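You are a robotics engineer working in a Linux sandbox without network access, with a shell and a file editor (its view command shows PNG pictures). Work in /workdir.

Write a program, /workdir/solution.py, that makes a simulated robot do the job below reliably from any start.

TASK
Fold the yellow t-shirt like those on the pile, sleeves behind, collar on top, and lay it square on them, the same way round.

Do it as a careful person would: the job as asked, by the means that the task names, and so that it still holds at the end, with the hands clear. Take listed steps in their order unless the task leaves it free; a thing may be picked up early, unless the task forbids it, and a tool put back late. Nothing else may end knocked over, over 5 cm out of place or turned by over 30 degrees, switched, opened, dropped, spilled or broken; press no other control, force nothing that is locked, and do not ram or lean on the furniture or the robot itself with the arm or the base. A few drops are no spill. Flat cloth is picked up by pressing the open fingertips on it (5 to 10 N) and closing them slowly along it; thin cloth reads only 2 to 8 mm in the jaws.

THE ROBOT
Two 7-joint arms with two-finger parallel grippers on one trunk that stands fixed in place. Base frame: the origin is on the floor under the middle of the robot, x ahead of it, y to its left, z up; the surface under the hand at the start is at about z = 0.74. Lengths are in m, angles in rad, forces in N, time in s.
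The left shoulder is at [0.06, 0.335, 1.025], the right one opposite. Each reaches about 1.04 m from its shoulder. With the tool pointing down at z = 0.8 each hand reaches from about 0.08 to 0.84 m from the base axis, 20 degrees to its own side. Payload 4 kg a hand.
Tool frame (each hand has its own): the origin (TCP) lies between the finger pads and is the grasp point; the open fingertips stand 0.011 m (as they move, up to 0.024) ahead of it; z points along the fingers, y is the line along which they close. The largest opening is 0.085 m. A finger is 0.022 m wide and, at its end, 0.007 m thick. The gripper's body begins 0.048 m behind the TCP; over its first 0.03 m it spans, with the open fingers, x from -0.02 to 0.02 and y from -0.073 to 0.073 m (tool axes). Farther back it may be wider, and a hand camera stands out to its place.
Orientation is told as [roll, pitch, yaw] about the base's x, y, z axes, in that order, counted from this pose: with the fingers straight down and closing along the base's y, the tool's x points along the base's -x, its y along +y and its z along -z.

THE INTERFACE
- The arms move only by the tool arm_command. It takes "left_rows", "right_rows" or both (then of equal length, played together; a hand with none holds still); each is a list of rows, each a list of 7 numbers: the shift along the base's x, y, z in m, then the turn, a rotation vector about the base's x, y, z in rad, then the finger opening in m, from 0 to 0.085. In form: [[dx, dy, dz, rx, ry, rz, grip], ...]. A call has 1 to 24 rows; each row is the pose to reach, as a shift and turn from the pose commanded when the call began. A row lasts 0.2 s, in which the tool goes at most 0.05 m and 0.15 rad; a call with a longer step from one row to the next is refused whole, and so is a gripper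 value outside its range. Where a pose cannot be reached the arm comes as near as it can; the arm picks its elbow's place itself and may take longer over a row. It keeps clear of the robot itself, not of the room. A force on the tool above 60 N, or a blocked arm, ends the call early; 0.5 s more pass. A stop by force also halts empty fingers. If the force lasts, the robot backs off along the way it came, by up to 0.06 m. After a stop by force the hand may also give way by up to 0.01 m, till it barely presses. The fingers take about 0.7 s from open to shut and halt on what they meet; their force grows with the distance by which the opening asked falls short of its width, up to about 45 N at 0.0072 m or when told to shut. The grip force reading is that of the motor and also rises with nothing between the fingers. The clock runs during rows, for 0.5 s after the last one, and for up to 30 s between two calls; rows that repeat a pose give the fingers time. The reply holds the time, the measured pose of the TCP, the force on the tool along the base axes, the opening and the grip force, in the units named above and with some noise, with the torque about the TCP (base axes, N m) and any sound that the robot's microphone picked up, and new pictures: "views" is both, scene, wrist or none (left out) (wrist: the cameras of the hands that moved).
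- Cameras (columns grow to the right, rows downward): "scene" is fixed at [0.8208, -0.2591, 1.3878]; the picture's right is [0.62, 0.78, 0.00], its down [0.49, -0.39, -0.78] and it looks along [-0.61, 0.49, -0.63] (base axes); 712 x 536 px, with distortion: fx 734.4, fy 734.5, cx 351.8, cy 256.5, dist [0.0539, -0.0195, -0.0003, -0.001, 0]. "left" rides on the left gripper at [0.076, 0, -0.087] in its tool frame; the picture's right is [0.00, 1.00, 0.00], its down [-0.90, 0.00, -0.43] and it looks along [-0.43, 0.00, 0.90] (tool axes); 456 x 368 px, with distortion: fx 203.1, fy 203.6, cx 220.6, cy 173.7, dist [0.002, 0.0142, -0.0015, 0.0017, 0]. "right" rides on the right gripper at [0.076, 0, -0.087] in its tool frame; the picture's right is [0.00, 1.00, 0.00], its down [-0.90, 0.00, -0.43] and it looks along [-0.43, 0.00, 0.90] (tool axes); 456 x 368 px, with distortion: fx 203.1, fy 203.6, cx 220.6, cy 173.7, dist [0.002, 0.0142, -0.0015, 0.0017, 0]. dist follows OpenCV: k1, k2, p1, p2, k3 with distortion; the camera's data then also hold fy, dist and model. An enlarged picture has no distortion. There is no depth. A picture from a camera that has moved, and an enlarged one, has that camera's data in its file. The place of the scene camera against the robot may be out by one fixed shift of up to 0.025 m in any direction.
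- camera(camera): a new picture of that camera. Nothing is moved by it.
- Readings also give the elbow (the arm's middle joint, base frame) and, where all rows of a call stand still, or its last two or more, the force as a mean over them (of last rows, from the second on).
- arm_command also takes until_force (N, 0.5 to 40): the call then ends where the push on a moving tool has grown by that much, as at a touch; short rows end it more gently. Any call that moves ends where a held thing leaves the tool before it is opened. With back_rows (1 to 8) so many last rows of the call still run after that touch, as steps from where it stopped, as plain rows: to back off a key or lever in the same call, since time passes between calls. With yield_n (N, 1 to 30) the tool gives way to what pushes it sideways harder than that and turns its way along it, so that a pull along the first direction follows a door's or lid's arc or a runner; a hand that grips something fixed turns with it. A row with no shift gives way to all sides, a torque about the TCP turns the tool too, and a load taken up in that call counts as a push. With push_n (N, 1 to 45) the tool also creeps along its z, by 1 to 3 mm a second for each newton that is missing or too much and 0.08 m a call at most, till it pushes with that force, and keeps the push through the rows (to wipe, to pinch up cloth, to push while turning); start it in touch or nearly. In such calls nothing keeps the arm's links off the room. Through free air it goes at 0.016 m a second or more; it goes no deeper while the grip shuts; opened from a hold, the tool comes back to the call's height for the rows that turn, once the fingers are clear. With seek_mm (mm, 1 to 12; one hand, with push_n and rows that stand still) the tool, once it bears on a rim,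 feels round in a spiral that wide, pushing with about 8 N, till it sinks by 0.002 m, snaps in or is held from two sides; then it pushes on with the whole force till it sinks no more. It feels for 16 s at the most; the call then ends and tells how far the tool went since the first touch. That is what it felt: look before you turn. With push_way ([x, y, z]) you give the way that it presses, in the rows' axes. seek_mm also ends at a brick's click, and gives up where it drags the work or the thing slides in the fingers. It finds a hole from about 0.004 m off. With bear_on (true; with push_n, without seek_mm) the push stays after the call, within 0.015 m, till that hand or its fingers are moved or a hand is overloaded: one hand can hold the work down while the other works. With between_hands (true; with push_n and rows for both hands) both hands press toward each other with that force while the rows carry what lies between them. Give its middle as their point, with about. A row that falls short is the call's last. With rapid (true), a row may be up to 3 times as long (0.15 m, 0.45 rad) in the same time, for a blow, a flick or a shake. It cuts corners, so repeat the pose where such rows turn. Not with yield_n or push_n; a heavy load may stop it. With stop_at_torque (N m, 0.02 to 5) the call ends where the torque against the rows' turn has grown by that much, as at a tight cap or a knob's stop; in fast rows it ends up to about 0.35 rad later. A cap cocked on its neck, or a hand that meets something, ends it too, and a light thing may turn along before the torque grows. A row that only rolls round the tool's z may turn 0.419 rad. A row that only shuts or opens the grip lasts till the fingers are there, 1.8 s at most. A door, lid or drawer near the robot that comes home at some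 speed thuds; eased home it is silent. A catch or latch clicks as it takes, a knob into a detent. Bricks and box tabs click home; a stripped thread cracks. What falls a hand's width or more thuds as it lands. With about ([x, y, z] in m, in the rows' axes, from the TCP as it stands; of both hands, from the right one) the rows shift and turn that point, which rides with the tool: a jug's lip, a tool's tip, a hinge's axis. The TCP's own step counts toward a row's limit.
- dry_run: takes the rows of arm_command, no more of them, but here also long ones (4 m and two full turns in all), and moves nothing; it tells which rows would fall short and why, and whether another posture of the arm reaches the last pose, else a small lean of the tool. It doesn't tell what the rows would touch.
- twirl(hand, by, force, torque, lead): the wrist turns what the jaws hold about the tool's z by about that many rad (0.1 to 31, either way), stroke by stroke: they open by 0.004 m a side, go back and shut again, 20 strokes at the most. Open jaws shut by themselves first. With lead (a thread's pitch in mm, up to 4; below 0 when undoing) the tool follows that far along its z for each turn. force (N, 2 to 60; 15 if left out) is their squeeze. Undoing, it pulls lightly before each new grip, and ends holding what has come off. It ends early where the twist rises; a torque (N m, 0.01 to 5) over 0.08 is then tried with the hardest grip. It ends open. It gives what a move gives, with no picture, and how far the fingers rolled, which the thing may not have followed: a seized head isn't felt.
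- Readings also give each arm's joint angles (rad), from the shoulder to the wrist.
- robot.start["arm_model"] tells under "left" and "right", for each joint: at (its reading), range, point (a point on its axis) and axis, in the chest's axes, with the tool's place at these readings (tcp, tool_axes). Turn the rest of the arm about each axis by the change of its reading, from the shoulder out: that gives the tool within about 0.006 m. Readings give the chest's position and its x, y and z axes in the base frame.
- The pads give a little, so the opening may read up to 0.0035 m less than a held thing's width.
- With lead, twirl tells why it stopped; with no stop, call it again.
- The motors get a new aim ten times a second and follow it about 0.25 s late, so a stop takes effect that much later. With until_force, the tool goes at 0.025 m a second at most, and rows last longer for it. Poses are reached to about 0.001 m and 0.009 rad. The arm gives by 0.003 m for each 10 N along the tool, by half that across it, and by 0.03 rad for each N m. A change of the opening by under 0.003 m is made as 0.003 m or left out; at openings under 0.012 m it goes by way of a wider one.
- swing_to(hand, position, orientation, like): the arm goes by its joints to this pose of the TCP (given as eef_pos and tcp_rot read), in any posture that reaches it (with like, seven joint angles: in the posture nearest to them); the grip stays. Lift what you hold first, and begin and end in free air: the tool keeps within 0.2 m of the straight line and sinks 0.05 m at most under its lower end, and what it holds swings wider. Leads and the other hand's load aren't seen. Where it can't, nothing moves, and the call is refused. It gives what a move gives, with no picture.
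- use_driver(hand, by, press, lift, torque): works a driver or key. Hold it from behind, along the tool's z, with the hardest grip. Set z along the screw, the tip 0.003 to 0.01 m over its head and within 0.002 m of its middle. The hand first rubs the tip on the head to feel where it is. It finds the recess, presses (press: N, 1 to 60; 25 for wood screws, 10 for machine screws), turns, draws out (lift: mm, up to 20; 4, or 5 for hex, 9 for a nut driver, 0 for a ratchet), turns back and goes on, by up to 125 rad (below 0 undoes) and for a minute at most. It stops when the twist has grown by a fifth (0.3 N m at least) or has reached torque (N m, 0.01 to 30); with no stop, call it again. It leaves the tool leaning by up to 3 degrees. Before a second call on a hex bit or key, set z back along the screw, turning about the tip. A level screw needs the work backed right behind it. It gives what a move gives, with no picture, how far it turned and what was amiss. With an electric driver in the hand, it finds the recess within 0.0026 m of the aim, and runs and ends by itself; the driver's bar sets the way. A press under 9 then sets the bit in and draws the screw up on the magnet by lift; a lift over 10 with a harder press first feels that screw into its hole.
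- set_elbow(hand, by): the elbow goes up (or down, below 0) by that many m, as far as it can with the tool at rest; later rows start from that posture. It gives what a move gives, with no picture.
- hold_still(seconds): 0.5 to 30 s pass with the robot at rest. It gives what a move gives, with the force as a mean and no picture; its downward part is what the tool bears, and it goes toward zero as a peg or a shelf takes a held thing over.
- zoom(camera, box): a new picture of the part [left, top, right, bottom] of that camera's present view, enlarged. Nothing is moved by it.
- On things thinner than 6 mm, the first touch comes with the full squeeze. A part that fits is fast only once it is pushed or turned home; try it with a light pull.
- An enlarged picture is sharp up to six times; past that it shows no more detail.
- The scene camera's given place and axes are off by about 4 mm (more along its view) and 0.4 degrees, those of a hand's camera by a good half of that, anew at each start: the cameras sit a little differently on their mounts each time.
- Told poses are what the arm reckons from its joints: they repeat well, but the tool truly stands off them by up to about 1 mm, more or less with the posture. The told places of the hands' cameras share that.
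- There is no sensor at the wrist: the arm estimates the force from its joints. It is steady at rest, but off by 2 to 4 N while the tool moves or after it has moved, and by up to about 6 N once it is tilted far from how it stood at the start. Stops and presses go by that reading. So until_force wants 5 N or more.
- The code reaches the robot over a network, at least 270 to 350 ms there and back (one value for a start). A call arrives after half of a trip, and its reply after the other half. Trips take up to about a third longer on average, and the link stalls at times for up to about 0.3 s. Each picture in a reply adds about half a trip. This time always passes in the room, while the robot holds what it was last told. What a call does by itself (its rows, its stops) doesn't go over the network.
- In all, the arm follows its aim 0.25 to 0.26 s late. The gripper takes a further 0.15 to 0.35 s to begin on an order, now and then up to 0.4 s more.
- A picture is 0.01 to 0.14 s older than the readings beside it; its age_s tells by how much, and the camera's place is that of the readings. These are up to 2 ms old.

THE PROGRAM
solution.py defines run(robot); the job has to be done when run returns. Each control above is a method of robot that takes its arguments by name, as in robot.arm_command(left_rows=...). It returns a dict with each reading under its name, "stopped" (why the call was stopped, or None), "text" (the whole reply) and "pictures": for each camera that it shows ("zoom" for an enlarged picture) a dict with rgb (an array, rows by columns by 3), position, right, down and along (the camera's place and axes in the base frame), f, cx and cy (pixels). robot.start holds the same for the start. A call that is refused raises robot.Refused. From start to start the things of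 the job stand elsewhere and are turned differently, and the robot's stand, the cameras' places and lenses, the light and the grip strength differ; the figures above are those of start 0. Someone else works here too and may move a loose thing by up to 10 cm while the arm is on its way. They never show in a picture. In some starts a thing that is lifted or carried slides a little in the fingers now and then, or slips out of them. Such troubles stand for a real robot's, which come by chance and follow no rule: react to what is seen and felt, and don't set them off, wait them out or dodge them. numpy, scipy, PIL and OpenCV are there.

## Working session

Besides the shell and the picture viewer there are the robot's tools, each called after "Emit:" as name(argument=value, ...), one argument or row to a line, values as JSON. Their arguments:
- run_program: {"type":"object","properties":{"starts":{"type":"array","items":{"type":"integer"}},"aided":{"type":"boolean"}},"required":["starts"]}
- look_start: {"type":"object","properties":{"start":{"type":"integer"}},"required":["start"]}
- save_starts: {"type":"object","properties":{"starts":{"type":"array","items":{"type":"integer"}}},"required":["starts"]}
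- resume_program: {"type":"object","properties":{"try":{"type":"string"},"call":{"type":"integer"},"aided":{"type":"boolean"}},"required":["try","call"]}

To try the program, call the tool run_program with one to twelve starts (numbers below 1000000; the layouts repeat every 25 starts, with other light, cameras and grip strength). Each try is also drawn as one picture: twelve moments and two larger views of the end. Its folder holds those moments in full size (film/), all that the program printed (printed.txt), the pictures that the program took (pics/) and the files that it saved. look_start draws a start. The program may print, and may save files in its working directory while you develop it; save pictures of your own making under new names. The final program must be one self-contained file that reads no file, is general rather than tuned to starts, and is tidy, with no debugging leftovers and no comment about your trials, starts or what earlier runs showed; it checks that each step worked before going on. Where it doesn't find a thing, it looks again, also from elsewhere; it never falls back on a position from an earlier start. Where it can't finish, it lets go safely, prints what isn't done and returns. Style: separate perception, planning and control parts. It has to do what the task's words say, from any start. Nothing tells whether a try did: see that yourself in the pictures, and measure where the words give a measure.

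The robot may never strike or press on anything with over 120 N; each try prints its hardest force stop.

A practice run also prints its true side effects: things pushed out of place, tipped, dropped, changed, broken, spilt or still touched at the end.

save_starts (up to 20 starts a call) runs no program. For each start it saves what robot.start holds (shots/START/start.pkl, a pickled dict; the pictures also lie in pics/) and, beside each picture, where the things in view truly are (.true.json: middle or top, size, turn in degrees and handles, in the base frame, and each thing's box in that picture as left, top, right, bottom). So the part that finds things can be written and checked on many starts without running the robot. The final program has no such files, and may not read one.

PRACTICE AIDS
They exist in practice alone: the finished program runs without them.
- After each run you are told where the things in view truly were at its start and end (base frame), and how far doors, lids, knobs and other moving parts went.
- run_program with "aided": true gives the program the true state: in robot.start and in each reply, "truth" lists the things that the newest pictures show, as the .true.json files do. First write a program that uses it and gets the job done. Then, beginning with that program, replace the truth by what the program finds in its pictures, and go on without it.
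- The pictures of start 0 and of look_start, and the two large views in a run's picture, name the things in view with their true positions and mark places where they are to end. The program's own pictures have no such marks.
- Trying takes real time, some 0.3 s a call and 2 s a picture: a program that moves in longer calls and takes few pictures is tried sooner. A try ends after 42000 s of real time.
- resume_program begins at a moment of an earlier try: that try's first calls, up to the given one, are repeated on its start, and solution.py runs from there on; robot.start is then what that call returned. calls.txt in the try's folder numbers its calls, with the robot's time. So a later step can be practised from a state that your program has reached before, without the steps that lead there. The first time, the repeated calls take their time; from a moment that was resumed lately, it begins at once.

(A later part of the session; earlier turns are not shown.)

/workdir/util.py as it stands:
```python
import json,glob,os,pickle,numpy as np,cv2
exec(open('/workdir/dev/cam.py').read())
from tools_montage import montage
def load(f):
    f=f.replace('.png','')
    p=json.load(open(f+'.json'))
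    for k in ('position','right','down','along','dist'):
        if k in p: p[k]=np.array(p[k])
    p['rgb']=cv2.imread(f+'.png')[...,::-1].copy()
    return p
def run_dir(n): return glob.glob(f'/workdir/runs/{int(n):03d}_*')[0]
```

```bash
cd /workdir && cat src/e_job.py
```

```text
class Job:
    """The steps of the job, each checked by a look before the next one."""

    def __init__(self, robot):
        self.arms = Arms(robot)
        self.site = Site(0.0, 0.3, 0.83)
        self.table = self.pile = self.home = self.outline = self.pictures = self.misfolded = None
        self.top = TABLE_Z + 0.04
        self.doubted = self.laid = False
        self.undone = 'the shirt is not spread out'

    # ---- looking

    def parked(self, hand):
        return {hand: viewing(hand, [0.42, SIDE[hand] * max(0.35, SIDE[hand] * self.site.y + 0.42)], 1.15)}

    def survey(self):
        """Find the table, the pile and the loose shirt."""
        pictures = []
        for x, left, right in ((0.5, 0.25, -0.4), (0.42, 0.0, -0.65), (0.6, 0.5, -0.15)):
            views = {'left': viewing('left', [x, left], tilt=15), 'right': viewing('right', [x, right], tilt=15)}
            for hand in HANDS if self.arms.pose('right')[1] < left - 0.45 else HANDS[::-1]:
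                self.arms.swing(hand, views[hand])
            pictures += [self.arms.photo(hand) for hand in HANDS]
            self.table = find_table(pictures)
            patches = sorted(outlines(cloth_mask(pictures, TABLE_Z + 0.025)), key=lambda patch: -fit_box(patch, (1, 0)).fill)
            if self.table and len(patches) > 1:
                for k, patch in enumerate(patches):
                    if self.find_pile(fit_box(patch, (1, 0))):
                        self.outline = max(patches[:k] + patches[k + 1:], key=area)
                        self.site = work_site(self.table, self.pile.frame)
                        self.arms.farthest = self.table.front + TABLE_DEPTH - 0.03
                        note('table', self.table, self.site)
                        return
        raise Stuck('the pile and the shirt were not found')

    def find_pile(self, box):
        """Whether a patch is the pile: square, with a collar on top. If so, note which way it lies and feel its height."""
        self.pile = box
        outline, box, close_up = self.look_at_pile()
        boxes = [fit_box(outline, axis) for axis in (box.frame.axis, box.frame.left, -box.frame.axis, -box.frame.left)]
        clarity = [find_collar(close_up, self.level(), far_edge(box)).clarity for box in boxes]
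        self.pile = boxes[int(np.argmax(clarity))]
        note('pile', np.array(clarity), self.pile.frame.origin, self.pile.frame.heading, *self.pile[1:])
        if max(clarity) < 1.6 or self.pile.fill < 0.8:
            return False
        self.top = self.feel_top()
        return True

    def feel_top(self):
        middle = self.pile.frame.origin
        return TABLE_Z + 0.002 + self.arms.touch('right', pinching('right', middle, TABLE_Z, bearing('right', middle)), 0.09, 5)

    def level(self):
        """The height at which the pile shows its outline."""
        return self.top + (0.014 if self.laid else -0.004)

    def look_at_pile(self):
        """Look at the pile with the right hand's camera; gives its outline, its box and a close picture."""
        note('stage', 'pile')
        frame, z = self.pile.frame, self.level()
        out = direction(0.5 * bearing('right', frame.origin))
        for height in (1.12, 1.25):
            self.arms.go({**self.parked('left'), 'right': viewing('right', frame.origin - 0.08 * out, height, 24, heading(out))})
            picture = self.arms.photo('right')
            patches = [patch for patch in outlines(cloth_mask([picture], z)) if distance(centre(patch), frame.origin) < 0.2]
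            if patches:
                outline = min(patches, key=lambda patch: distance(centre(patch), frame.origin))
                box = fit_box(outline, frame.axis)
                if distance(box.frame.origin, frame.origin) < 0.04 or height > 1.2:
                    return outline, box, self.arms.close_up('right', picture, [at(xy, z) for xy in corners(box.frame, 0.27, 0.27)])
                frame = box.frame
        raise Stuck('the pile is not in sight')

    def locate_pile(self):
        self.pile = self.pile._replace(frame=self.look_at_pile()[1].frame)

    def seek(self, middle, z=TABLE_Z + 0.005):
        """Look for the shirt beside the pile with both hands' cameras, around a point and then from farther apart."""
        apart = 0.17
        for _ in range(3):
            self.arms.go({hand: viewing(hand, [np.clip(middle[0] - 0.07, 0.42, 0.62), middle[1] + SIDE[hand] * apart]) for hand in HANDS})
            self.pictures = {hand: self.arms.photo(hand) for hand in HANDS}
            note('zoom')
            off_pile = (abs(self.pile.frame.local(GRID)) > (self.pile.length / 2 + 0.03, self.pile.width / 2 + 0.03)).any(-1)
            patches = outlines(cloth_mask(self.pictures.values(), z) & off_pile)
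            apart = 0.17 if patches else apart + 0.12
            if patches:
                self.outline = max(patches, key=area)
                cut = cut_off(self.outline, self.pictures.values(), z)
                note('cut', len(cut))
                if len(cut) < 5:
                    break
                middle = (centre(self.outline) + cut.mean(0)) / 2
        return bool(patches)

    def look(self, middle=None, z=TABLE_Z + 0.005):
        """Take the shirt's outline anew, around where it was unless told otherwise."""
        if self.arms.state['clock'] > TIME_LIMIT:
            raise Stuck('the tries are used up')
        if not self.seek(centre(self.outline) if middle is None else middle, z):
            raise Stuck('the shirt is not in sight')

    def collar_at(self, edge, z):
        """The front neckline at an edge of the shirt, from close pictures at the place of the last look."""
        region = [at(xy, z) for xy in corners(Frame(edge.point(-0.05, 0), edge.axis), 0.18, 0.24)]
        collar = max((find_collar(self.arms.close_up(hand, picture, region), z, edge) for hand, picture in self.pictures.items()),
                     key=lambda collar: collar.clarity)
        note('collar', collar.clarity, edge.local(collar.point))
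        return collar

    # ---- taking hold

    def hover(self, grips, height=0.10, in_turn=False):
        """Bring the hands over their grips; gives their pictures."""
        note('stage', 'hover')
        note('grips', *grips.values())
        for hands in [[hand] for hand in grips] if in_turn else [grips]:
            self.arms.move({hand: raised(hand, grips[hand], height) for hand in hands})
        return {hand: self.arms.photo(hand) for hand in grips}

    def pinch(self, grips, least=2.5):
        if self.arms.pinch(grips, centre(self.outline), least):
            return True
        self.arms.let_go(grips)
        return False

    def take(self, grips, least=2.5, in_turn=False):
        """Pinch the shirt if it still lies as it was seen; False, with the hands empty, if it is not held."""
        pictures = self.hover(grips, in_turn=in_turn)
        self.doubted = not self.doubted and any(has_moved(pictures[hand], self.outline, fingertips(grips[hand])[:2]) for hand in grips)
        return not self.doubted and self.pinch(grips, least)

    def take_side(self, shirt, same, grips):
        """Take a side of the shirt, for which the other hand reaches across behind the hand of that side."""
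        other = OTHER[same]
        self.arms.move({other: holding(other, shirt.frame.point(0.13, SIDE[other] * 0.12), 0.92, SIDE[same] * 40, 27, 0.022)})
        return self.take(grips, in_turn=True)

    def uncross(self, shirt, hand):
        self.arms.move({hand: holding(hand, shirt.frame.point(0.12, SIDE[hand] * 0.2), 0.95, 0, 20, 0.05)})

    def set_down(self):
        """Lay whatever the hands still hold on the work site, and open them."""
        hands = self.arms.shut()
        holders = [hand for hand in hands if self.arms.holds(hand)]
        if hands:
            height = max(1.1, *(self.arms.pose(hand)[2] for hand in hands))
            high, low = abreast([self.site.near + 0.25, self.site.y], 0.12, height), abreast([self.site.near + 0.1, self.site.y], 0.12, 0.79)
            self.arms.move({hand: raised(hand, self.arms.pose(hand), height - self.arms.pose(hand)[2]) for hand in hands}, high)
            self.arms.move({hand: low[hand] for hand in holders or hands})
            self.arms.let_go(hands)

    # ---- spreading out

    def hang_out(self):
        """Lift the shirt by one pinch, from the table or off the pile, shake its folds out and trail it down across the site."""
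        site = self.site
        note('stage', 'heap')
        if not self.laid and self.seek([site.near + 0.2, site.y]):
            hand, grip = outer_grip(self.outline)
        elif self.laid or self.feel_top() > self.top + 0.005:
            self.outline = corners(self.pile.frame, self.pile.length, self.pile.width)
            shoulder = self.pile.frame.point(0.055, -0.055)
            hand, grip = 'right', pinching('right', shoulder, self.top + 0.016, bearing('right', shoulder), 0, 0.045)
        else:
            raise Stuck('the shirt is not in sight')
        self.laid = False
        self.arms.go(self.parked(OTHER[hand]))
        self.hover({hand: grip})
        if not self.pinch({hand: grip}):
            raise Spoiled('the shirt could not be taken')
        self.arms.carry({hand: moved(hand, grip, [0, 0, 0.45], 0.0)}, {hand: holding(hand, [site.near + 0.3, site.y - SIDE[hand] * 0.1], 1.33, 0, 20)})
        self.arms.shake()
        self.arms.carry({hand: holding(hand, [site.near + 0.05, site.y + SIDE[hand] * 0.22], 0.77, 0)})
        self.arms.let_go([hand])

    def open_out(self, ways):
        """Take the shirt's ends in two directions, stretch it between them and trail it down toward the robot."""
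        arms, site = self.arms, self.site
        grips = {hand: end_grip(hand, self.outline, ways[hand]) for hand in HANDS}
        for hand, picture in self.hover(grips, 0.13).items():
            edge = np.vstack([np.zeros((0, 2)), *outlines(cloth_mask([picture], TABLE_Z + 0.005), 0.002)])
            edge = edge[np.linalg.norm(edge - tip(self.outline, ways[hand], 0), axis=1) < 0.035]
            if len(edge) < 10:
                return False
            grips[hand] = end_grip(hand, edge, ways[hand])
        if not self.pinch(grips):
            return False
        top = [site.near + 0.40, site.y]
        middle = (np.mean([grip[:2] for grip in grips.values()], axis=0) + top) / 2
        arms.carry({hand: shifted(grip, [0, 0, 0.06], 0.0) for hand, grip in grips.items()},
                   {hand: holding(hand, middle + [0, 0.145 * side], 1.0, 35 * side) for hand, side in SIDE.items()},
                   abreast(top, 0.14, 1.26, 15))
        half = arms.pull_taut(top, 1.26, 0.26)
        arms.carry(abreast(top, half, 1.15, 9), abreast([site.near + 0.04, site.y], half, 0.78), abreast([site.near, site.y], half - 0.012, 0.765))
        arms.let_go(HANDS)
        return True

    def spread_by_hem(self, hem):
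        """Let the shirt hang from the corners of its hem and trail it down, collar first, away from the robot."""
        arms, site = self.arms, self.site
        grips = hem_grips(hem)
        if not self.take(grips):
            return False
        top = [0.50, site.y]
        arms.carry({hand: shifted(grip, [0, -0.015 * SIDE[hand], 0.06], 0.0) for hand, grip in grips.items()},
                   abreast(top, distance(hem.left, hem.right) / 2 - 0.045, 1.27, 15))
        half = arms.pull_taut(top, 1.27, HEM_WIDTH / 2 + 0.02)
        start = max(site.hem - SHIRT_LENGTH - 0.16, 0.21)
        neck = site.hem - SHIRT_LENGTH - 0.02
        stations = ((start, 1.25), (start + 0.21, 1.08), (neck + 0.30, 1.02), (site.hem - 0.07, 0.795))
        arms.carry(*(abreast([x, site.y], half, z, np.clip(60 * (z - 1.0), 0, 15)) for x, z in stations),
                   {**abreast([site.hem - 0.015, site.y], half, 0.752), 'step': 0.03})
        arms.let_go(HANDS, (0.02, 0))
        return True

    def turn_over(self, shirt):
        plan = plan_turning_over(shirt, self.site)
        if self.take_side(shirt, 'left', plan.grips):
            self.arms.carry(*plan.path)
            self.arms.let_go(HANDS, (0, -0.02))
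        self.uncross(shirt, 'right')

    def open_heap(self, middle, slant):
        for _ in range(3):
            note('stage', 'heap')
            self.look(middle)
            if self.open_out(end_ways(self.outline, slant)):
                return

    def unfold(self, outline, frame, z):
        """Shake a badly folded shirt out by its collar; False if it could not be taken."""
        plan = plan_unfolding(outline, frame, z, self.site)
        self.outline = outline
        self.hover(plan.grips)
        if not self.pinch(plan.grips):
            return False
        self.laid = False
        self.arms.carry(*plan.path)
        note('stage', 'hang'); self.arms.photo('scene')
        self.arms.shake()
        self.arms.photo('scene')
        self.arms.carry(*plan.release)
        self.arms.let_go(HANDS)
        return True

    def spread_out(self):
        """Bring the opened shirt to lie flat on its front with the hem away from the robot, by its hem and its sleeves in turn."""
        site = self.site
        by_hem = 0
        for _ in range(8):
            note('stage', 'spread' if by_hem else 'opened')
            self.look([site.hem - 0.25 if by_hem else site.near + 0.2, site.y])
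            hem = find_hem(self.outline, 0)
            shirt = hem and measure_shirt(self.outline, -hem.inward)
            note('shirt', *((hem.flaw, shirt.frame.heading, shirt.length, shirt.width, area(self.outline), lies_flat(shirt)) if hem else ()))
            if hem and lies_flat(shirt) and abs(shirt.frame.heading) < 12 and abs(shirt.frame.origin[1] - site.y) < 0.06:
                if self.collar_at(Frame(shirt.frame.origin, -shirt.frame.axis), TABLE_Z + 0.005).clarity < 1.0:
                    return shirt
                self.turn_over(shirt)
                by_hem = 0
            elif hem and by_hem < (2 if hem.flaw < 0.022 and shirt.length > SHIRT_LENGTH - 0.03 else 1):
                by_hem += self.spread_by_hem(hem)
            elif area(self.outline) < 0.55 * SHIRT_LENGTH * HEM_WIDTH:
                break
            elif self.open_out({hand: direction(115 * SIDE[hand]) for hand in HANDS}):
                by_hem = 0
        raise Spoiled('the shirt does not lie flat')

    # ---- folding

    def pat(self, hands, points, z):
        """Press puffed cloth down at some points with the flat of the fingers."""
        last = None
        for xy in points:
            hand, pose = patting(hands, xy, z)
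            note('pat', hand, pose)
            if hand:
                if hand != last:
                    self.arms.go(self.parked(OTHER[hand]))
                self.arms.touch(hand, pose, 0.05, 8)
                hands, last = [hand], hand

    def fold_side(self, shirt, same):
        """Fold one side, with its sleeve, onto the back; gives the shirt with its frame on the middle of the strip to be."""
        side, half = SIDE[same], self.pile.width / 2
        for _ in range(3):
            plan = plan_side_fold(shirt, same, half)
            if plan.grips and self.take_side(shirt, same, plan.grips):
                self.arms.deliver(*plan.path)
                self.arms.smooth_open(plan.release, TABLE_Z + 0.003, 0.06)
            self.uncross(shirt, OTHER[same])
            note('stage', 'side' if same == 'left' else 'strip')
            self.look()
            shirt = recentred(measure_shirt(self.outline, shirt.frame.axis), half)
            offsets = flanks(shirt, side) - half
            note('flanks', offsets, shirt.length, shirt.width)
            if offsets.min() < -0.04 or shirt.length < SHIRT_LENGTH - 0.04:
                break
            if offsets.max() < 0.035:
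                return shirt
        raise Spoiled(f'the {same} side is not folded straight')

    def fold_in_half(self, strip):
        """Flatten the sleeves and fold the collar end over onto the hem; gives the folded shirt's box."""
        self.pat(HANDS, [strip.frame.point(0.13, v) for v in (0.045, -0.045)], TABLE_Z + 0.004)
        for _ in range(3):
            note('stage', 'strip2')
            self.look()
            strip = measure_shirt(self.outline, strip.frame.axis)
            plan = plan_half_fold(strip)
            if self.take(plan.grips):
                break
        else:
            raise Spoiled('the shoulders could not be taken')
        self.arms.deliver(*plan.path)
        self.arms.let_go(HANDS, V['sweep'][1] * strip.frame.axis, 0.0, V['sweep'][2])
        note('stage', 'folded')
        self.look(strip.frame.point(0.7 * strip.length, 0), TABLE_Z + 0.01)
        packet = fit_box(self.outline, strip.frame.axis)
        self.check(self.outline, packet, self.collar_at(far_edge(packet), TABLE_Z + 0.015), TABLE_Z + 0.003)
        return packet

    def check(self, outline, box, collar, z):
        """Make sure that the folded shirt, lying on a surface at height z, is neat."""
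        fault = fault_of(outline, box, collar, self.pile)
        if fault or self.laid and V.pop('redo', 0):
            self.misfolded = (outline, box.frame, z) if collar.clarity > 0.9 else None
            raise Spoiled(fault)

    # ---- laying on the pile

    def slide_pile(self, target, near_enough):
        """Push the pile along the table, looking after each push, until it is near enough to a target."""
        for _ in range(4):
            push = distance(target, self.pile.frame.origin) > near_enough and next_push(self.pile, target)
            if not push:
                break
            note('push', push[0][2]['right'], push[1].frame.origin - self.pile.frame.origin)
            ways, self.pile = push
            self.arms.move({'right': raised('right', ways[0]['right'], 0.13)})
            self.arms.move(*ways)
            self.arms.move({'right': raised('right', self.arms.pose('right'), 0.15)})
            self.locate_pile()

    def bring_pile_in_reach(self):
        self.locate_pile()
        if not in_reach(self.pile.frame, 0.015):
            self.home = self.pile.frame.origin if self.home is None else self.home
            place = place_in_reach(self.pile, self.table, self.outline)
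            if place is not None:
                self.slide_pile(place, 0.02)
        if not in_reach(self.pile.frame, 0.04):
            raise Stuck('the pile cannot be brought within reach of both hands')

    def put_pile_back(self):
        if self.home is not None:
            self.slide_pile(self.home, 0.025)

    def clear_site(self):
        if self.pile.frame.origin[1] > self.site.y - 0.39:
            self.put_pile_back()

    def check_pile(self):
        outline, box, close_up = self.look_at_pile()
        collar = find_collar(close_up, self.level(), far_edge(box))
        note('laid', self.pile.frame.local(box.frame.origin), box.frame.heading - self.pile.frame.heading, overhang(outline, self.pile))
        self.check(outline, box, collar, self.top + 0.003)

    def lay(self, packet):
        """Carry the folded shirt onto the pile, pat it down and put the pile back."""
        for _ in range(3):
            self.bring_pile_in_reach()
            plan = plan_laying(self.outline, packet, self.pile, self.top)
            if self.take(plan.grips, V['least']):
                break
            self.look(z=TABLE_Z + 0.01)
            packet = fit_box(self.outline, packet.frame.axis)
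        else:
            raise Spoiled('the folded shirt could not be taken')
        frame = self.pile.frame
        self.arms.carry(*plan.path[:3])
        note('stage', 'lifted'); self.arms.photo('left'); self.arms.photo('right'); self.arms.photo('scene')
        self.arms.deliver(*plan.path[3:])
        self.laid = True
        if not self.arms.move(*plan.release):
            self.arms.let_go(HANDS)
        note('rename', 'laid')
        self.check_pile()
        self.pat(['right'], [frame.point(-0.02, v) for v in (0.045, -0.045)], self.top + 0.006)
        note('rename', 'back')
        self.put_pile_back()
        note('rename', 'patted')
        self.check_pile()

    # ---- the whole job

    def start_over(self):
        self.set_down()
        misfolded, self.misfolded = self.misfolded, None
        if misfolded and self.unfold(*misfolded):
            self.clear_site()
        else:
            self.hang_out()
            self.clear_site()
            self.open_heap([self.site.near + 0.2, self.site.y], 0)

    def attempt(self, first):
        self.undone = 'the shirt is not spread out'
        if first:
            self.open_heap(None, -33)
        else:
            self.start_over()
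        shirt = self.spread_out()
        self.undone = 'the shirt is not folded'
        for hand in HANDS:
            shirt = self.fold_side(shirt, hand)
        packet = self.fold_in_half(shirt)
        self.undone = 'the folded shirt does not lie neatly on the pile'
        self.lay(packet)

    def run(self):
        self.survey()
        for k in range(6):
            try:
                return self.attempt(k == 0)
            except Spoiled as reason:
                print(f'Attempt {k + 1} failed: {reason}.')
                if self.arms.state['clock'] > TIME_LIMIT - 40:
                    break
        raise Stuck('the tries are used up')

    def give_up(self):
        """Let go, and put the pile back where it stood."""
        self.set_down()
        with suppress(Stuck):
            self.put_pile_back()


def run(robot):
    job = Job(robot)
    try:
        job.run()
    except (Stuck, robot.Refused) as reason:
        print(f'Not done: {job.undone}, as {reason}.')
        job.give_up()
    job.arms.go({**job.parked('left'), **job.parked('right')})
```

```bash
cd /workdir && cat dev/var.py dev/rec.py dev/ids.py lp.py lt.py lg.py sv.py gv.py; ls runs | tail -5; ls runs/027* | head -30
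```

```text
V={}
BASE=dict(carry=0.058,least=4.5,release=(0.010,0.010,0.038,0.048,45),bite=0.04,short=0.010,line=0.012,sweep=(0.023,0.045,0),off=0.088,redo=0)
B=dict(carry=0.068,release=(0.010,0.010,0.042,0.055,45)); H=dict(least=8); R=dict(redo=1)
PLAN={1:{**R}, 2:{**B,**R}, 7:{**H,**R}, 12:{**B,**H,**R}, 13:{}, 16:{**B}, 18:{**H}, 19:{**B,**H}, 4:{**B,**R}, 17:{**R}, 5:{**H,**R}, 22:{**B,**H,**R}, 0:{}}
TIME_LIMIT=450
def choose(rec):
    sid=IDS[min(IDS,key=lambda k:distance(k,rec.shirt()['centre'][:2]))][0]
    V.clear(); V.update(BASE,**PLAN.get(sid,PLAN[0]))
class End(BaseException): pass
def _end(self,*a): raise End()
Job.hang_out=_end
_spread=Job.spread_out
def spread(self):
    shirt=_spread(self)
    if getattr(self,'once',0): print('flat again',self.arms.state['clock']); raise End()
    self.once=1
    return shirt
Job.spread_out=spread
_check=Job.check
def check(self,outline,box,collar,z):
    if self.laid and (V['redo'] or not getattr(self,'patted',0) and 0): return _check(self,outline,box,collar,z)
    f=fault_of(outline,box,collar,self.pile)
    if f: note('fault',f)
    if f and not self.laid: return _check(self,outline,box,collar,z)
Job.check=check

# ---- practice harness (not part of the final program)
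import time as _time, pickle as _pickle, traceback as _tb
LAST={}; SHOW=True
class Recorder:
    def __init__(s,robot):
        s._r=robot; s.start=robot.start; s.Refused=robot.Refused; s.t0=_time.time(); s.n=0; s.calls=[]
        s.f=open('log.txt','w'); s.truth=robot.start.get('truth'); s.clock=0; s.stage='survey'
    def note(s,*a):
        if a[0]=='zoom':
            s.zoom(camera='left', box=[150, 5, 410, 215]); s.zoom(camera='right', box=[30, 5, 290, 215]); return
        if a[0]=='rename': s.rename=a[1]; return
        if a[0]=='stage':
            if a[1]=='pile' and getattr(s,'__dict__').get('rename'): a=('stage',s.rename)
            s.stage=a[1]
        if a[0] in('fault','laid','packet','empty','flanks') and SHOW: print(' '.join(str(np.round(x,3).tolist()) if isinstance(x,(np.ndarray,float)) else str(x) for x in a) if a[0]!='flanks' else f'fl {a[1].min():.3f} {a[1].max():.3f}',end='; ')
        LAST[a[0]]=a[1:]
        s.f.write('## '+' '.join(str(np.round(x,3).tolist()) if isinstance(x,(np.ndarray,float)) else str(x) for x in a)+'\n'); s.f.flush()
    def shirt(s):
        return next((t for t in s.truth or [] if t['name']=='yellow t-shirt'),None)
    def __getattr__(s,name):
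        def call(**k):
            r=getattr(s._r,name)(**k); s.n+=1
            if r.get('truth') and any(t['name']=='yellow t-shirt' for t in r['truth']): s.truth=r['truth']
            s.clock=r.get('clock',s.clock)
            s.calls.append((name,k,{a:b for a,b in r.items() if a!='pictures'},_time.time()-s.t0,s.stage))
            o={a:(len(b) if a.endswith('rows') else b) for a,b in k.items() if a!='views'}
            s.f.write(f"{s.n} [{_time.time()-s.t0:.0f}s {r.get('clock')}] {name} {o}\n")
            if name not in ('camera','zoom','dry_run'):
                for h in ('left','right'):
                    s.f.write(f"   {h[0]} {r[h+'_eef_pos']} {np.round(np.degrees(r[h+'_tcp_rot'])).astype(int).tolist()} F{r[h+'_wrist_force']} o{r[h+'_opening']} {r[h+'_gripper_force']} q{np.round(r[h+'_joint angles'],1).tolist()}\n")
            if name not in ('camera','zoom'):
                for l in r['text'].split('\n'):
                    if not l.startswith(('left_','right_','clock','chest')) and 'joints allow' not in l: s.f.write('   ! '+l+'\n')
            t=s.shirt()
            if t and name=='camera': s.f.write(f"   T {t.get('own_corners')} n{t.get('neck')} open{t.get('lies_open')} top{t.get('top_z')}\n")
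            s.f.flush()
            return r
        return call
_run=run
def run(robot):
    global note
    rec=Recorder(robot); note=rec.note
    try: choose(rec); _run(rec)
    except End: pass
    except Exception:
        rec.f.write(_tb.format_exc()); print(_tb.format_exc()[-400:])
    rec.f.close(); _pickle.dump(rec.calls,open('calls.pkl','wb'))
IDS={(0.563, 0.125): (0, 0.272, 0.436), (0.523, -0.071): (1, 0.288, 0.188), (0.474, -0.135): (2, 0.188, 0.238), (0.527, -0.245): (3, 0.284, 0.094), (0.604, 0.136): (4, 0.384, 0.436), (0.567, 0.45): (5, 0.368, 0.734), (0.621, -0.036): (6, 0.386, 0.34), (0.398, -0.117): (7, 0.234, 0.19), (0.43, 0.047): (8, 0.18, 0.336), (0.532, -0.112): (9, 0.276, 0.19), (0.46, -0.139): (10, 0.184, 0.24), (0.485, -0.164): (11, 0.24, 0.188), (0.608, -0.041): (12, 0.388, 0.34), (0.473, -0.043): (13, 0.186, 0.242), (0.45, 0.037): (14, 0.162, 0.336), (0.412, -0.17): (15, 0.224, 0.188), (0.562, -0.183): (16, 0.336, 0.194), (0.479, 0.072): (17, 0.24, 0.392), (0.621, -0.224): (18, 0.334, 0.142), (0.544, -0.084): (19, 0.282, 0.288), (0.483, -0.147): (20, 0.234, 0.234), (0.494, 0.033): (21, 0.234, 0.392), (0.598, -0.093): (22, 0.346, 0.288), (0.516, -0.032): (23, 0.28, 0.34), (0.623, 0.055): (24, 0.384, 0.338)}
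"""hands against packet and pile"""
import glob,pickle,sys,re,ast,numpy as np,solution as S
from scipy.spatial.transform import Rotation as R
def tips(st,h):
    A=R.from_euler('xyz',st[h+'_tcp_rot']).as_matrix()@np.diag([-1.,1,-1]); return np.array(st[h+'_eef_pos'])+.02*A[:,2],A
for r in sys.argv[1:]:
  for d in sorted(glob.glob(f'runs/{int(r):03d}_*')):
    calls=pickle.load(open(d+'/calls.pkl','rb')); P=None
    k=[i for i,c in enumerate(calls) if c[4]=='lifted' and c[0]=='arm_command']
    if not k: continue
    for c in calls[:k[0]]:
        ps=[t for t in c[2].get('truth') or [] if t['name'].startswith('folded')]
        if ps and c[0]=='camera': P=max(ps,key=lambda t:t['centre'][2])
        s=[t for t in c[2].get('truth') or [] if t['name']=='yellow t-shirt']
        if s and c[4]=='folded' and c[0]=='camera': T=s[0]
        if s and c[4]=='lifted': H=s[0]
    F=S.Frame(P['centre'][:2],S.direction(P['yaw']+90))
    C=np.array(T['corners'])[:,:2]; box=S.fit_box(np.vstack([np.linspace(a,b,50) for a,b in zip(C,np.roll(C,-1,0))]),(1,0)); G=box.frame
    j=max(i for i in range(k[0]) if calls[i][0]=='arm_command' and len(calls[i][1]['left_rows'])==1)
    m=lambda x:np.round(np.array(x)*1000).astype(int).tolist()
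    line=d[-3:]+' h%3.0f pk%3.0f'%(F.heading,G.heading)+' mid'+str(m(G.local(T['centre'][:2])))
    line+=' pinch '+str([m(G.local(tips(calls[j][2],h)[0][:2])) for h in S.HANDS])
    hm=np.mean([tips(calls[k[0]-1][2],h)[0] for h in S.HANDS],0)
    line+=' hang'+str(m(np.array(H['centre'])-hm))
    last=[i for i in k if calls[i][2]['left_opening']<.015][-1]
    line+=' down '+str([m(F.local(tips(calls[last][2],h)[0][:2])) for h in S.HANDS])
    E=next(s for c in calls[last:] if c[4]=='laid' for s in c[2].get('truth') or [] if s['name']=='yellow t-shirt')
    print(line,'end',m(F.local(E['centre'][:2])),'rows',[len(calls[i][1]['left_rows']) for i in k])
"""laid shirt against the pile, from the truth"""
import glob,pickle,sys,re,numpy as np,solution as S
for r in sys.argv[1:]:
  for d in sorted(glob.glob(f'runs/{int(r):03d}_*')):
    calls=pickle.load(open(d+'/calls.pkl','rb')); P=None; done=set()
    for c in calls:
        if c[0]!='camera': continue
        T=c[2].get('truth') or []
        ps=[t for t in T if t['name'].startswith('folded')]
        if ps and c[4]=='pile': P=max(ps,key=lambda t:t['centre'][2])
        s=[t for t in T if t['name']=='yellow t-shirt']
        if c[4]=='laid' and s and P and c[4] not in done:
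            done.add(c[4]); s=s[0]
            F=S.Frame(P['centre'][:2],S.direction(P['yaw']+90))
            L=lambda p:(F.local(np.array(p)[...,:2])*1000).round().astype(int).tolist()
            C=sorted(L(s['corners']),key=lambda p:np.arctan2(p[1],p[0]))
            print(d[-3:],'h%3.0f'%F.heading,'z%.3f'%P['centre'][2],'mid',L(s['centre']),'corners',C,'neck',L(s['neck']),'own',L(s['own_corners']),'top %.0f'%(1000*(s['top_z']-.781)),'open',s['lies_open'])
"""lg.py run start [from-stage] [n]: compact log"""
import sys,re
t=open(f'runs/{int(sys.argv[1]):03d}_start{sys.argv[2]}/log.txt').read()
if len(sys.argv)>3: t=t[t.index('## stage '+sys.argv[3]):]
out=[];last={}
for l in t.split('\n'):
    if re.match(r'\d+ \[.*(camera|zoom)',l) or l.startswith('   T') or not l.strip(' !'): continue
    m=re.match(r'(\d+) \[(\d+)s (\S+)\] (\w+) (.*)',l)
    if m: hands=[h for h in 'lr' if {'l':'left','r':'right'}[h] in m[5]]; out.append(f"{m[1]} t{m[3]} "+(m[4] if m[4]!='arm_command' else 'n'+re.search(r': (\d+)',m[5])[1])); continue
    m=re.match(r'   ([lr]) \[(.*?)\] \[(.*?)\] F\[(.*?)\] o(\S+) (\S+) q(.*)',l)
    if m:
        if m[1] in hands:
            p=[round(float(x),3) for x in m[2].split(',')]; r=[int(x) for x in m[3].split(',')]
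            out[-1]+=f" {m[1].upper()}{p[0]},{p[1]},{p[2]} {(r[2]+360)%360-180}/{r[1]} F{','.join(str(round(float(x))) for x in m[4].split(','))} o{float(m[5])*1000:.1f}"+(' q'+m[7].replace(' ','') if 'q' in sys.argv[5:] else '')
        continue
    out.append(l.strip()[:230].replace('np.float64',''))
print('\n'.join(out[:int(sys.argv[4]) if len(sys.argv)>4 else 999]))
"""sv.py run stages(comma) [starts] [--res r] [--cols n]: top views of the looks of those stages"""
import sys,re
from util import *
def looks(d):
    calls=pickle.load(open(d+'/calls.pkl','rb'))
    fs=sorted(glob.glob(d+'/pics/*.png')); fs=[f for f in fs if not os.path.basename(f).startswith('000')]
    fs=fs[-sum(c[0] in('camera','zoom') for c in calls):]
    out=[];k=0;prev=False
    for c in calls:
        pic=c[0] in('camera','zoom')
        if pic:
            f=fs[k];k+=1
            if not prev or out[-1][0]!=c[4]: out.append([c[4],[]])
            out[-1][1].append(f)
        prev=pic
    return out
def yel(rgb):
    rgb=rgb.astype('f4'); return (np.minimum(rgb[..., 0], rgb[..., 1]) - rgb[..., 2]) / (rgb.max(-1) + 10)>0.25
def merged(files,x0,x1,y0,y1,res,z):
    im=None
    for f in files:
        p=load(f); o=ortho(p,x0,x1,y0,y1,res,z)
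        if im is None: im=o
        else:
            m=cv2.erode((o.max(-1)>70).astype('u1'),np.ones((5,5)))>0; im[m]=o[m]
    return im[...,::-1].copy()
def tile(stage,files,res,half=None):
    files=[f for f in files if 'scene' not in f]
    raw=[f for f in files if 'zoom' not in f]; zo=[f for f in files if 'zoom' in f]
    z=0.785 if len(raw)==1 else 0.746
    p=[load(f) for f in raw]; c=np.mean([q['position'] for q in p],0)[:2]
    m=yel(merged(raw,c[0]-0.4,c[0]+0.4,c[1]-0.3,c[1]+0.3,0.004,z)[...,::-1]).astype('u1')
    n,l,st,cen=cv2.connectedComponentsWithStats(m)
    if n>1:
        k=1+np.argmax(st[1:,4]); c=np.array([c[0]+0.4-(st[k,1]+st[k,3]/2)*0.004,c[1]+0.3-(st[k,0]+st[k,2]/2)*0.004])
    h=half or (0.27 if stage.split()[0] in('opened','spread','freed','side','strip','heap') else 0.19)
    return merged(raw[::-1]+zo[::-1],c[0]-h,c[0]+h,c[1]-h,c[1]+h,2*h/res,z)
if __name__=='__main__':
    a=sys.argv[1:]; opt=lambda k,v:(lambda i:(a.pop(i),float(a.pop(i)))[1])(a.index(k)) if k in a else v
    px=opt('--px',300); cols=int(opt('--cols',6)); half=opt('--half',None)
    ims=[];lab=[]
    for d in sorted(glob.glob(f'runs/{int(a[0]):03d}_*'),key=lambda d:(a.index(d.split('start')[1],2) if d.split('start')[1] in a[2:] else int(d.split('start')[1]))):
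        s=d.split('start')[1]
        if len(a)>2 and s not in a[2:]: continue
        for stage,files in looks(d):
            if any(re.fullmatch(w,stage) for w in a[1].split(',')) and any('scene' not in f for f in files):
                ims.append(tile(stage,files,px,half)); lab.append(f'{s} {stage}')
    montage(ims,min(cols,len(ims)),'tmp/a.png',1.0,lab)
"""gv.py run stage px cols half out starts...: last look of a stage for each start"""
from sv import *
r,st,px,cols,half,out=sys.argv[1:7]
ims=[];lab=[]
for name in st.split(','):
  for s in sys.argv[7:] or [d.split('start')[1] for d in sorted(glob.glob(f'runs/{int(r):03d}_*'))]:
    L=[x for x in looks(f'runs/{int(r):03d}_start{s}') if x[0]==name and any('scene' not in f for f in x[1])]
    ims.append(tile(name,L[-1][1],int(px),float(half) or None) if L else np.zeros((int(px),int(px),3),'u1')); lab.append(f'{s} {name}')
h=min(min(i.shape[:2]) for i in ims); montage([i[:h,:h].copy() for i in ims],int(cols),f'tmp/{out}.png',1.0,lab)
027_start916
027_start917
027_start918
027_start919
027_start922
runs/027_start901:
calls.pkl
calls.txt
film
film.png
log.txt
pics
printed.txt
solution.py

runs/027_start902:
calls.pkl
calls.txt
film
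film.png
log.txt
pics
printed.txt
solution.py

runs/027_start904:
calls.pkl
calls.txt
film
film.png
log.txt
pics
printed.txt
solution.py
```

```bash
cd /workdir && sed -i "s/len(calls\[i\]\[1\]\['left_rows'\])==1/len(calls[i][1].get('left_rows',[]))==1/; s/\[len(calls\[i\]\[1\]\['left_rows'\]) for i in k\]/[len(calls[i][1].get('left_rows',[])) for i in k]/" lp.py && python lp.py 27; python lt.py 27; python sv.py 27 'spread,side,strip' 917 907 912 905 --px 330 --cols 5
```

```text
901 h  3 z0.771 mid [-3, 10] corners [[-112, -84], [101, -91], [113, 98], [-92, 116]] neck [115, -15] own [[107, 27], [100, -45], [-33, -58], [-8, 68]] top 47 open 0.27
902 h-12 z0.771 mid [-6, 2] corners [[-102, -111], [96, -109], [102, 102], [-105, 93]] neck [115, 22] own [[124, 70], [104, -69], [-20, -22], [-76, 65]] top 58 open 0.28
904 h-23 z0.771 mid [-19, -2] corners [[-126, -95], [94, -86], [85, 112], [-112, 101]] neck [109, 5] own [[96, 63], [73, -21], [-54, -46], [-26, 69]] top 55 open 0.28
905 h -5 z0.771 mid [-10, -1] corners [[-116, -100], [100, -106], [103, 97], [-117, 103]] neck [116, -4] own [[94, 32], [98, -50], [-32, -104], [-5, 58]] top 42 open 0.29
907 h 16 z0.771 mid [-2, -7] corners [[-109, -89], [103, -111], [114, 91], [-103, 102]] neck [116, -15] own [[111, 38], [99, -108], [-45, -132], [9, 49]] top 45 open 0.29
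912 h  3 z0.771 mid [-6, 0] corners [[-112, -103], [113, -86], [83, 107], [-102, 111]] neck [120, -7] own [[110, 45], [91, -61], [-13, -65], [-63, 112]] top 44 open 0.3
913 h 32 z0.771 mid [-13, -20] corners [[-116, -126], [106, -105], [114, 74], [-113, 87]] neck [112, -21] own [[100, 43], [77, -68], [-56, -101], [-23, 69]] top 38 open 0.28
916 h-19 z0.771 mid [1, 11] corners [[-108, -77], [118, -80], [122, 84], [-94, 111]] neck [115, -6] own [[111, 40], [94, -47], [-19, -53], [10, 67]] top 49 open 0.27
918 h 30 z0.771 mid [-14, -15] corners [[-128, -111], [92, -123], [104, 69], [-101, 99]] neck [102, -33] own [[114, 20], [96, -72], [-42, -83], [-45, 26]] top 45 open 0.28
919 h 32 z0.771 mid [7, 4] corners [[-97, -101], [102, -113], [126, 100], [-87, 123]] neck [120, -8] own [[125, 48], [110, -44], [7, -77], [18, 87]] top 45 open 0.28
922 h  7 z0.771 mid [4, 12] corners [[-100, -84], [96, -87], [114, 105], [-93, 119]] neck [116, 4] own [[126, 63], [108, -31], [-30, -37], [-2, 14]] top 50 open 0.26Traceback (most recent call last):
  File "/workdir/lp.py", line 23, in <module>
    hm=np.mean([tips(calls[k[0]-1][2],h)[0] for h in S.HANDS],0)
                ~~~~^^^^^^^^^^^^^^^^^^^^
  File "/workdir/lp.py", line 5, in tips
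    A=R.from_euler('xyz',st[h+'_tcp_rot']).as_matrix()@np.diag([-1.,1,-1]); return np.array(st[h+'_eef_pos'])+.02*A[:,2],A
                         ~~^^^^^^^^^^^^^^
KeyError: 'left_tcp_rot'
```

View /workdir/tmp/a.png

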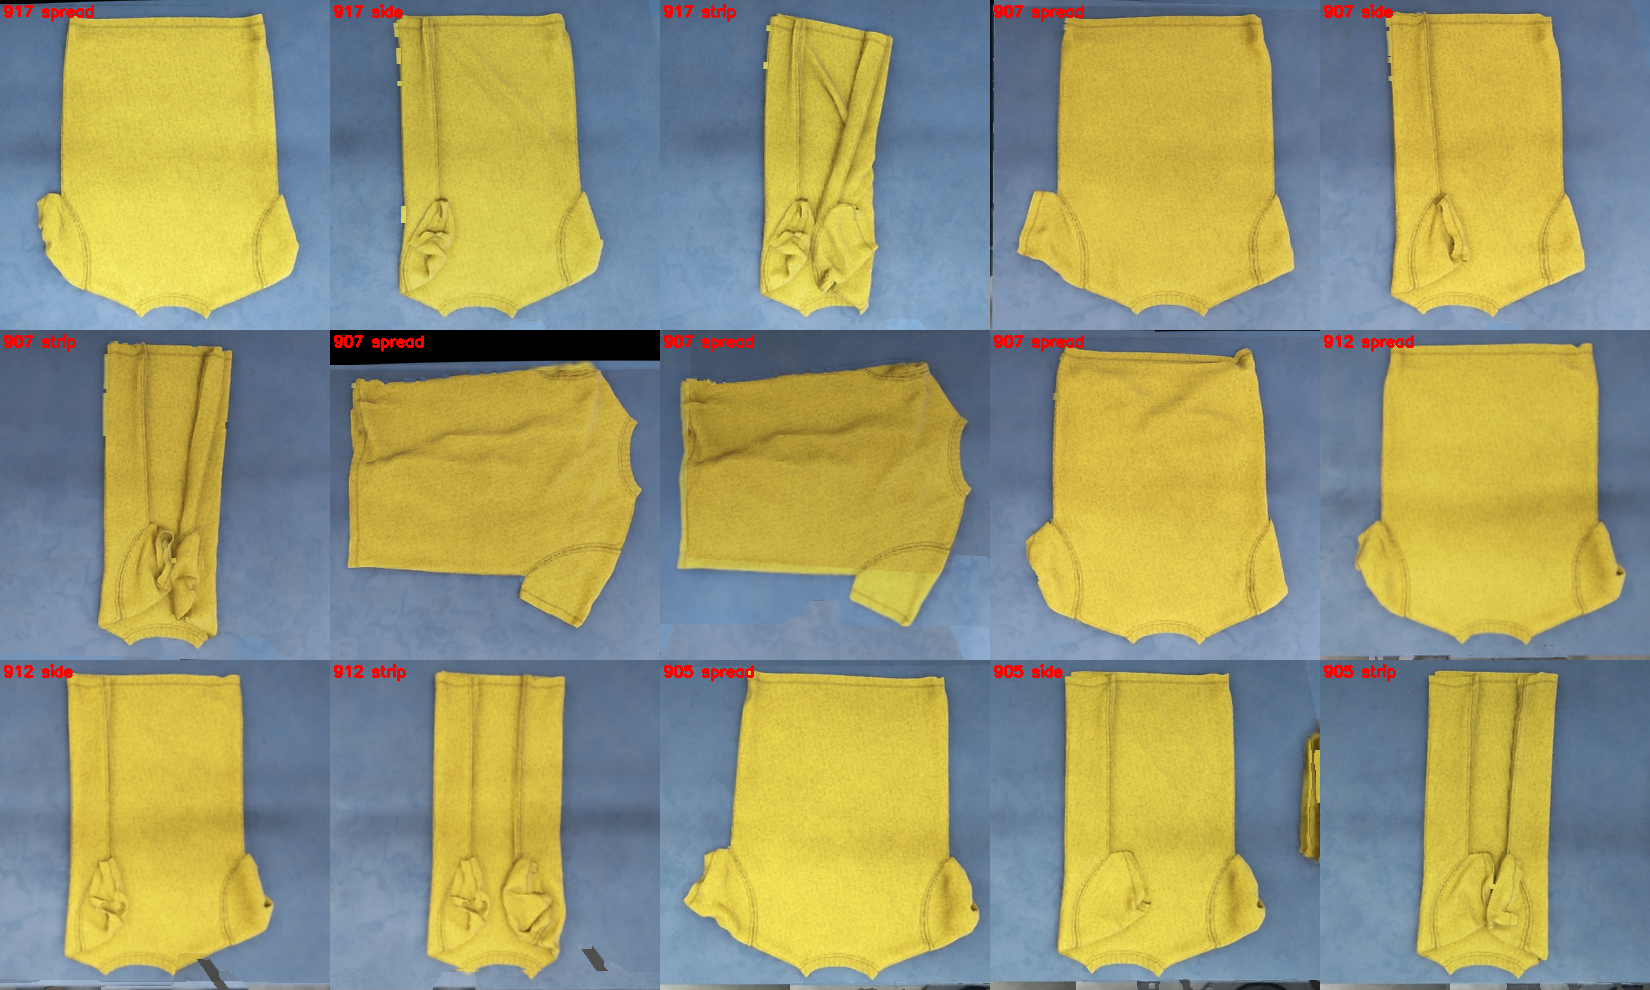

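```bash
cd /workdir && sed -i "s/hm=np.mean(\[tips(calls\[k\[0\]-1\]\[2\],h)/kk=max(i for i in range(k[0]) if calls[i][0]=='arm_command'); hm=np.mean([tips(calls[kk][2],h)/" lp.py && python lp.py 27; python lg.py 27 917 spread 90
```

```text
901 h  3 pk -6 mid[-7, 1] pinch [[85, 69], [91, -66]] hang[-10, 18, -90] down [[74, 62], [77, -72]] end [-3, 10] rows [24, 5, 14]
902 h-12 pk  3 mid[-13, 5] pinch [[98, 68], [82, -70]] hang[-18, 8, -86] down [[83, 67], [68, -76]] end [-6, 2] rows [24, 6, 14]
904 h-23 pk  1 mid[-3, 1] pinch [[87, 67], [88, -55]] hang[-26, -6, -72] down [[58, 65], [61, -67]] end [-19, -2] rows [24, 14]
905 h -5 pk -1 mid[-2, -2] pinch [[94, 63], [91, -70]] hang[-29, 6, -78] down [[75, 64], [77, -76]] end [-10, -1] rows [24, 1, 14]
907 h 16 pk -2 mid[-7, -3] pinch [[85, 61], [86, -56]] hang[-11, 4, -90] down [[76, 57], [75, -62]] end [-2, -7] rows [24, 5, 14]
912 h  3 pk  0 mid[-6, 3] pinch [[-94, 74], [-89, -77]] hang[-21, 6, -71] down [[61, 63], [58, -81]] end [-6, 0] rows [24, 2, 14]
913 h 32 pk -1 mid[-5, 3] pinch [[89, 60], [84, -66]] hang[-8, 3, -90] down [[72, 53], [66, -76]] end [-13, -20] rows [24, 8, 14]
916 h-19 pk -1 mid[-6, 1] pinch [[-93, 67], [-92, -67]] hang[-21, 12, -73] down [[68, 57], [63, -73]] end [1, 11] rows [24, 2, 14]
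918 h 30 pk -1 mid[-11, 1] pinch [[83, 73], [84, -64]] hang[-9, 4, -91] down [[75, 60], [66, -85]] end [-14, -15] rows [24, 4, 14]
919 h 32 pk -2 mid[-7, 0] pinch [[-92, 70], [-94, -82]] hang[-12, 7, -76] down [[68, 63], [63, -82]] end [7, 4] rows [24, 10, 14]
922 h  7 pk  1 mid[-7, -4] pinch [[86, 60], [84, -59]] hang[-14, 2, -77] down [[67, 64], [62, -66]] end [4, 12] rows [24, 3, 14]
## stage spread
41 t102.6 n11 L0.505,0.17,1.24 0/12 F-1,0,0 o85.1 R0.504,-0.17,1.241 0/12 F0,0,1 o85.1
## cut 0
## shirt 0.02 1.24 0.486 0.334 0.163 True
## collar 0.494 [-0.085, -0.017]
48 t109.0 n7 R0.473,-0.134,0.936 40/27 F3,0,0 o21.5
## stage hover
## grips [0.823, 0.147, 0.767, -13.877, 14.562, -3.597, 0.022] [0.509, 0.193, 0.766, 49.615, 25.269, 29.707, 0.022]
49 t113.0 n11 L0.82,0.147,0.866 -14/19 F-1,0,0 o22.1
50 t116.3 n8 R0.509,0.192,0.867 50/39 F2,-1,-2 o21.5
## moved 0 722
## moved 0 375
53 t119.4 n5 L0.823,0.146,0.768 -14/15 F0,0,3 o22.1 R0.509,0.194,0.768 50/39 F1,-1,2 o21.5
## press {'left': 1.9, 'right': 3.9}
54 t120.5 n1 L0.823,0.146,0.768 -14/15 F-2,1,6 o22.1 R0.509,0.194,0.767 50/39 F0,-2,5 o21.5
## press {'left': 5.2, 'right': 7.1}
55 t126.3 n1 L0.823,0.144,0.768 -14/15 F0,-1,7 o3.3 R0.51,0.193,0.767 49/40 F1,-2,5 o2.0
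56 t130.0 n10 L0.814,0.073,0.777 -14/19 F-2,-1,0 o3.3 R0.507,0.014,0.773 50/38 F0,0,-1 o1.7
57 t131.4 n2 L0.821,0.068,0.772 -14/21 F-2,2,2 o3.3 R0.513,0.017,0.77 50/38 F0,-1,0 o1.7
58 t135.4 n13 L0.823,0.068,0.884 -14/24 F-1,1,0 o60.1 R0.515,0.019,0.886 50/39 F0,0,-2 o60.1
59 t137.8 n7 R0.464,-0.208,0.969 0/20 F0,2,0 o50.2
## stage side
60 t141.7 n11 L0.521,0.167,1.239 0/12 F0,0,-1 o84.8 R0.521,-0.172,1.239 0/12 F1,0,-1 o84.8
## cut 0
## flanks [0.017, 0.013, 0.007, 0.003, 0.003, 0.002, 0.001, 0.001, -0.0, 0.002] 0.489 0.283
65 t147.5 n7 L0.467,0.127,0.939 -40/27 F0,-1,1 o22.4
## stage hover
## grips [0.829, -0.134, 0.767, 14.664, 17.414, 4.557, 0.022] [0.456, -0.189, 0.766, -52.955, 23.495, -31.128, 0.022]
66 t150.6 n11 R0.828,-0.134,0.868 15/22 F2,1,0 o21.5
67 t153.6 n7 L0.456,-0.188,0.866 -53/39 F0,0,0 o22.4
## moved 0 673
## moved 0 382
70 t156.8 n5 L0.456,-0.19,0.77 -53/39 F0,1,6 o22.4 R0.829,-0.134,0.768 14/18 F2,0,2 o22.1
## press {'right': 3.0, 'left': 6.0}
71 t162.6 n1 L0.457,-0.19,0.769 -53/39 F0,1,6 o5.0 R0.829,-0.134,0.768 15/18 F2,-1,4 o3.6
72 t165.5 n6 L0.444,-0.027,0.776 -53/39 F0,-1,4 o2.6 R0.815,-0.051,0.779 15/22 F0,1,-1 o3.6
73 t166.8 n2 L0.447,-0.031,0.772 -53/39 F-3,4,10 o2.3 R0.822,-0.048,0.772 15/22 F-1,1,2 o3.6
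74 t171.6 n13 L0.451,-0.038,0.882 -53/39 F0,2,1 o60.1 R0.824,-0.048,0.883 14/26 F1,2,0 o60.1
75 t174.1 n8 L0.452,0.202,0.969 0/20 F-1,0,1 o50.2
## stage strip
76 t178.0 n11 L0.524,0.139,1.239 0/12 F-1,0,0 o85.1 R0.525,-0.199,1.239 0/12 F2,0,0 o84.8
## cut 0
## flanks [-0.04, -0.037, -0.037, -0.035, -0.037, -0.031, -0.022, -0.013, -0.004, -0.001] 0.476 0.201
```

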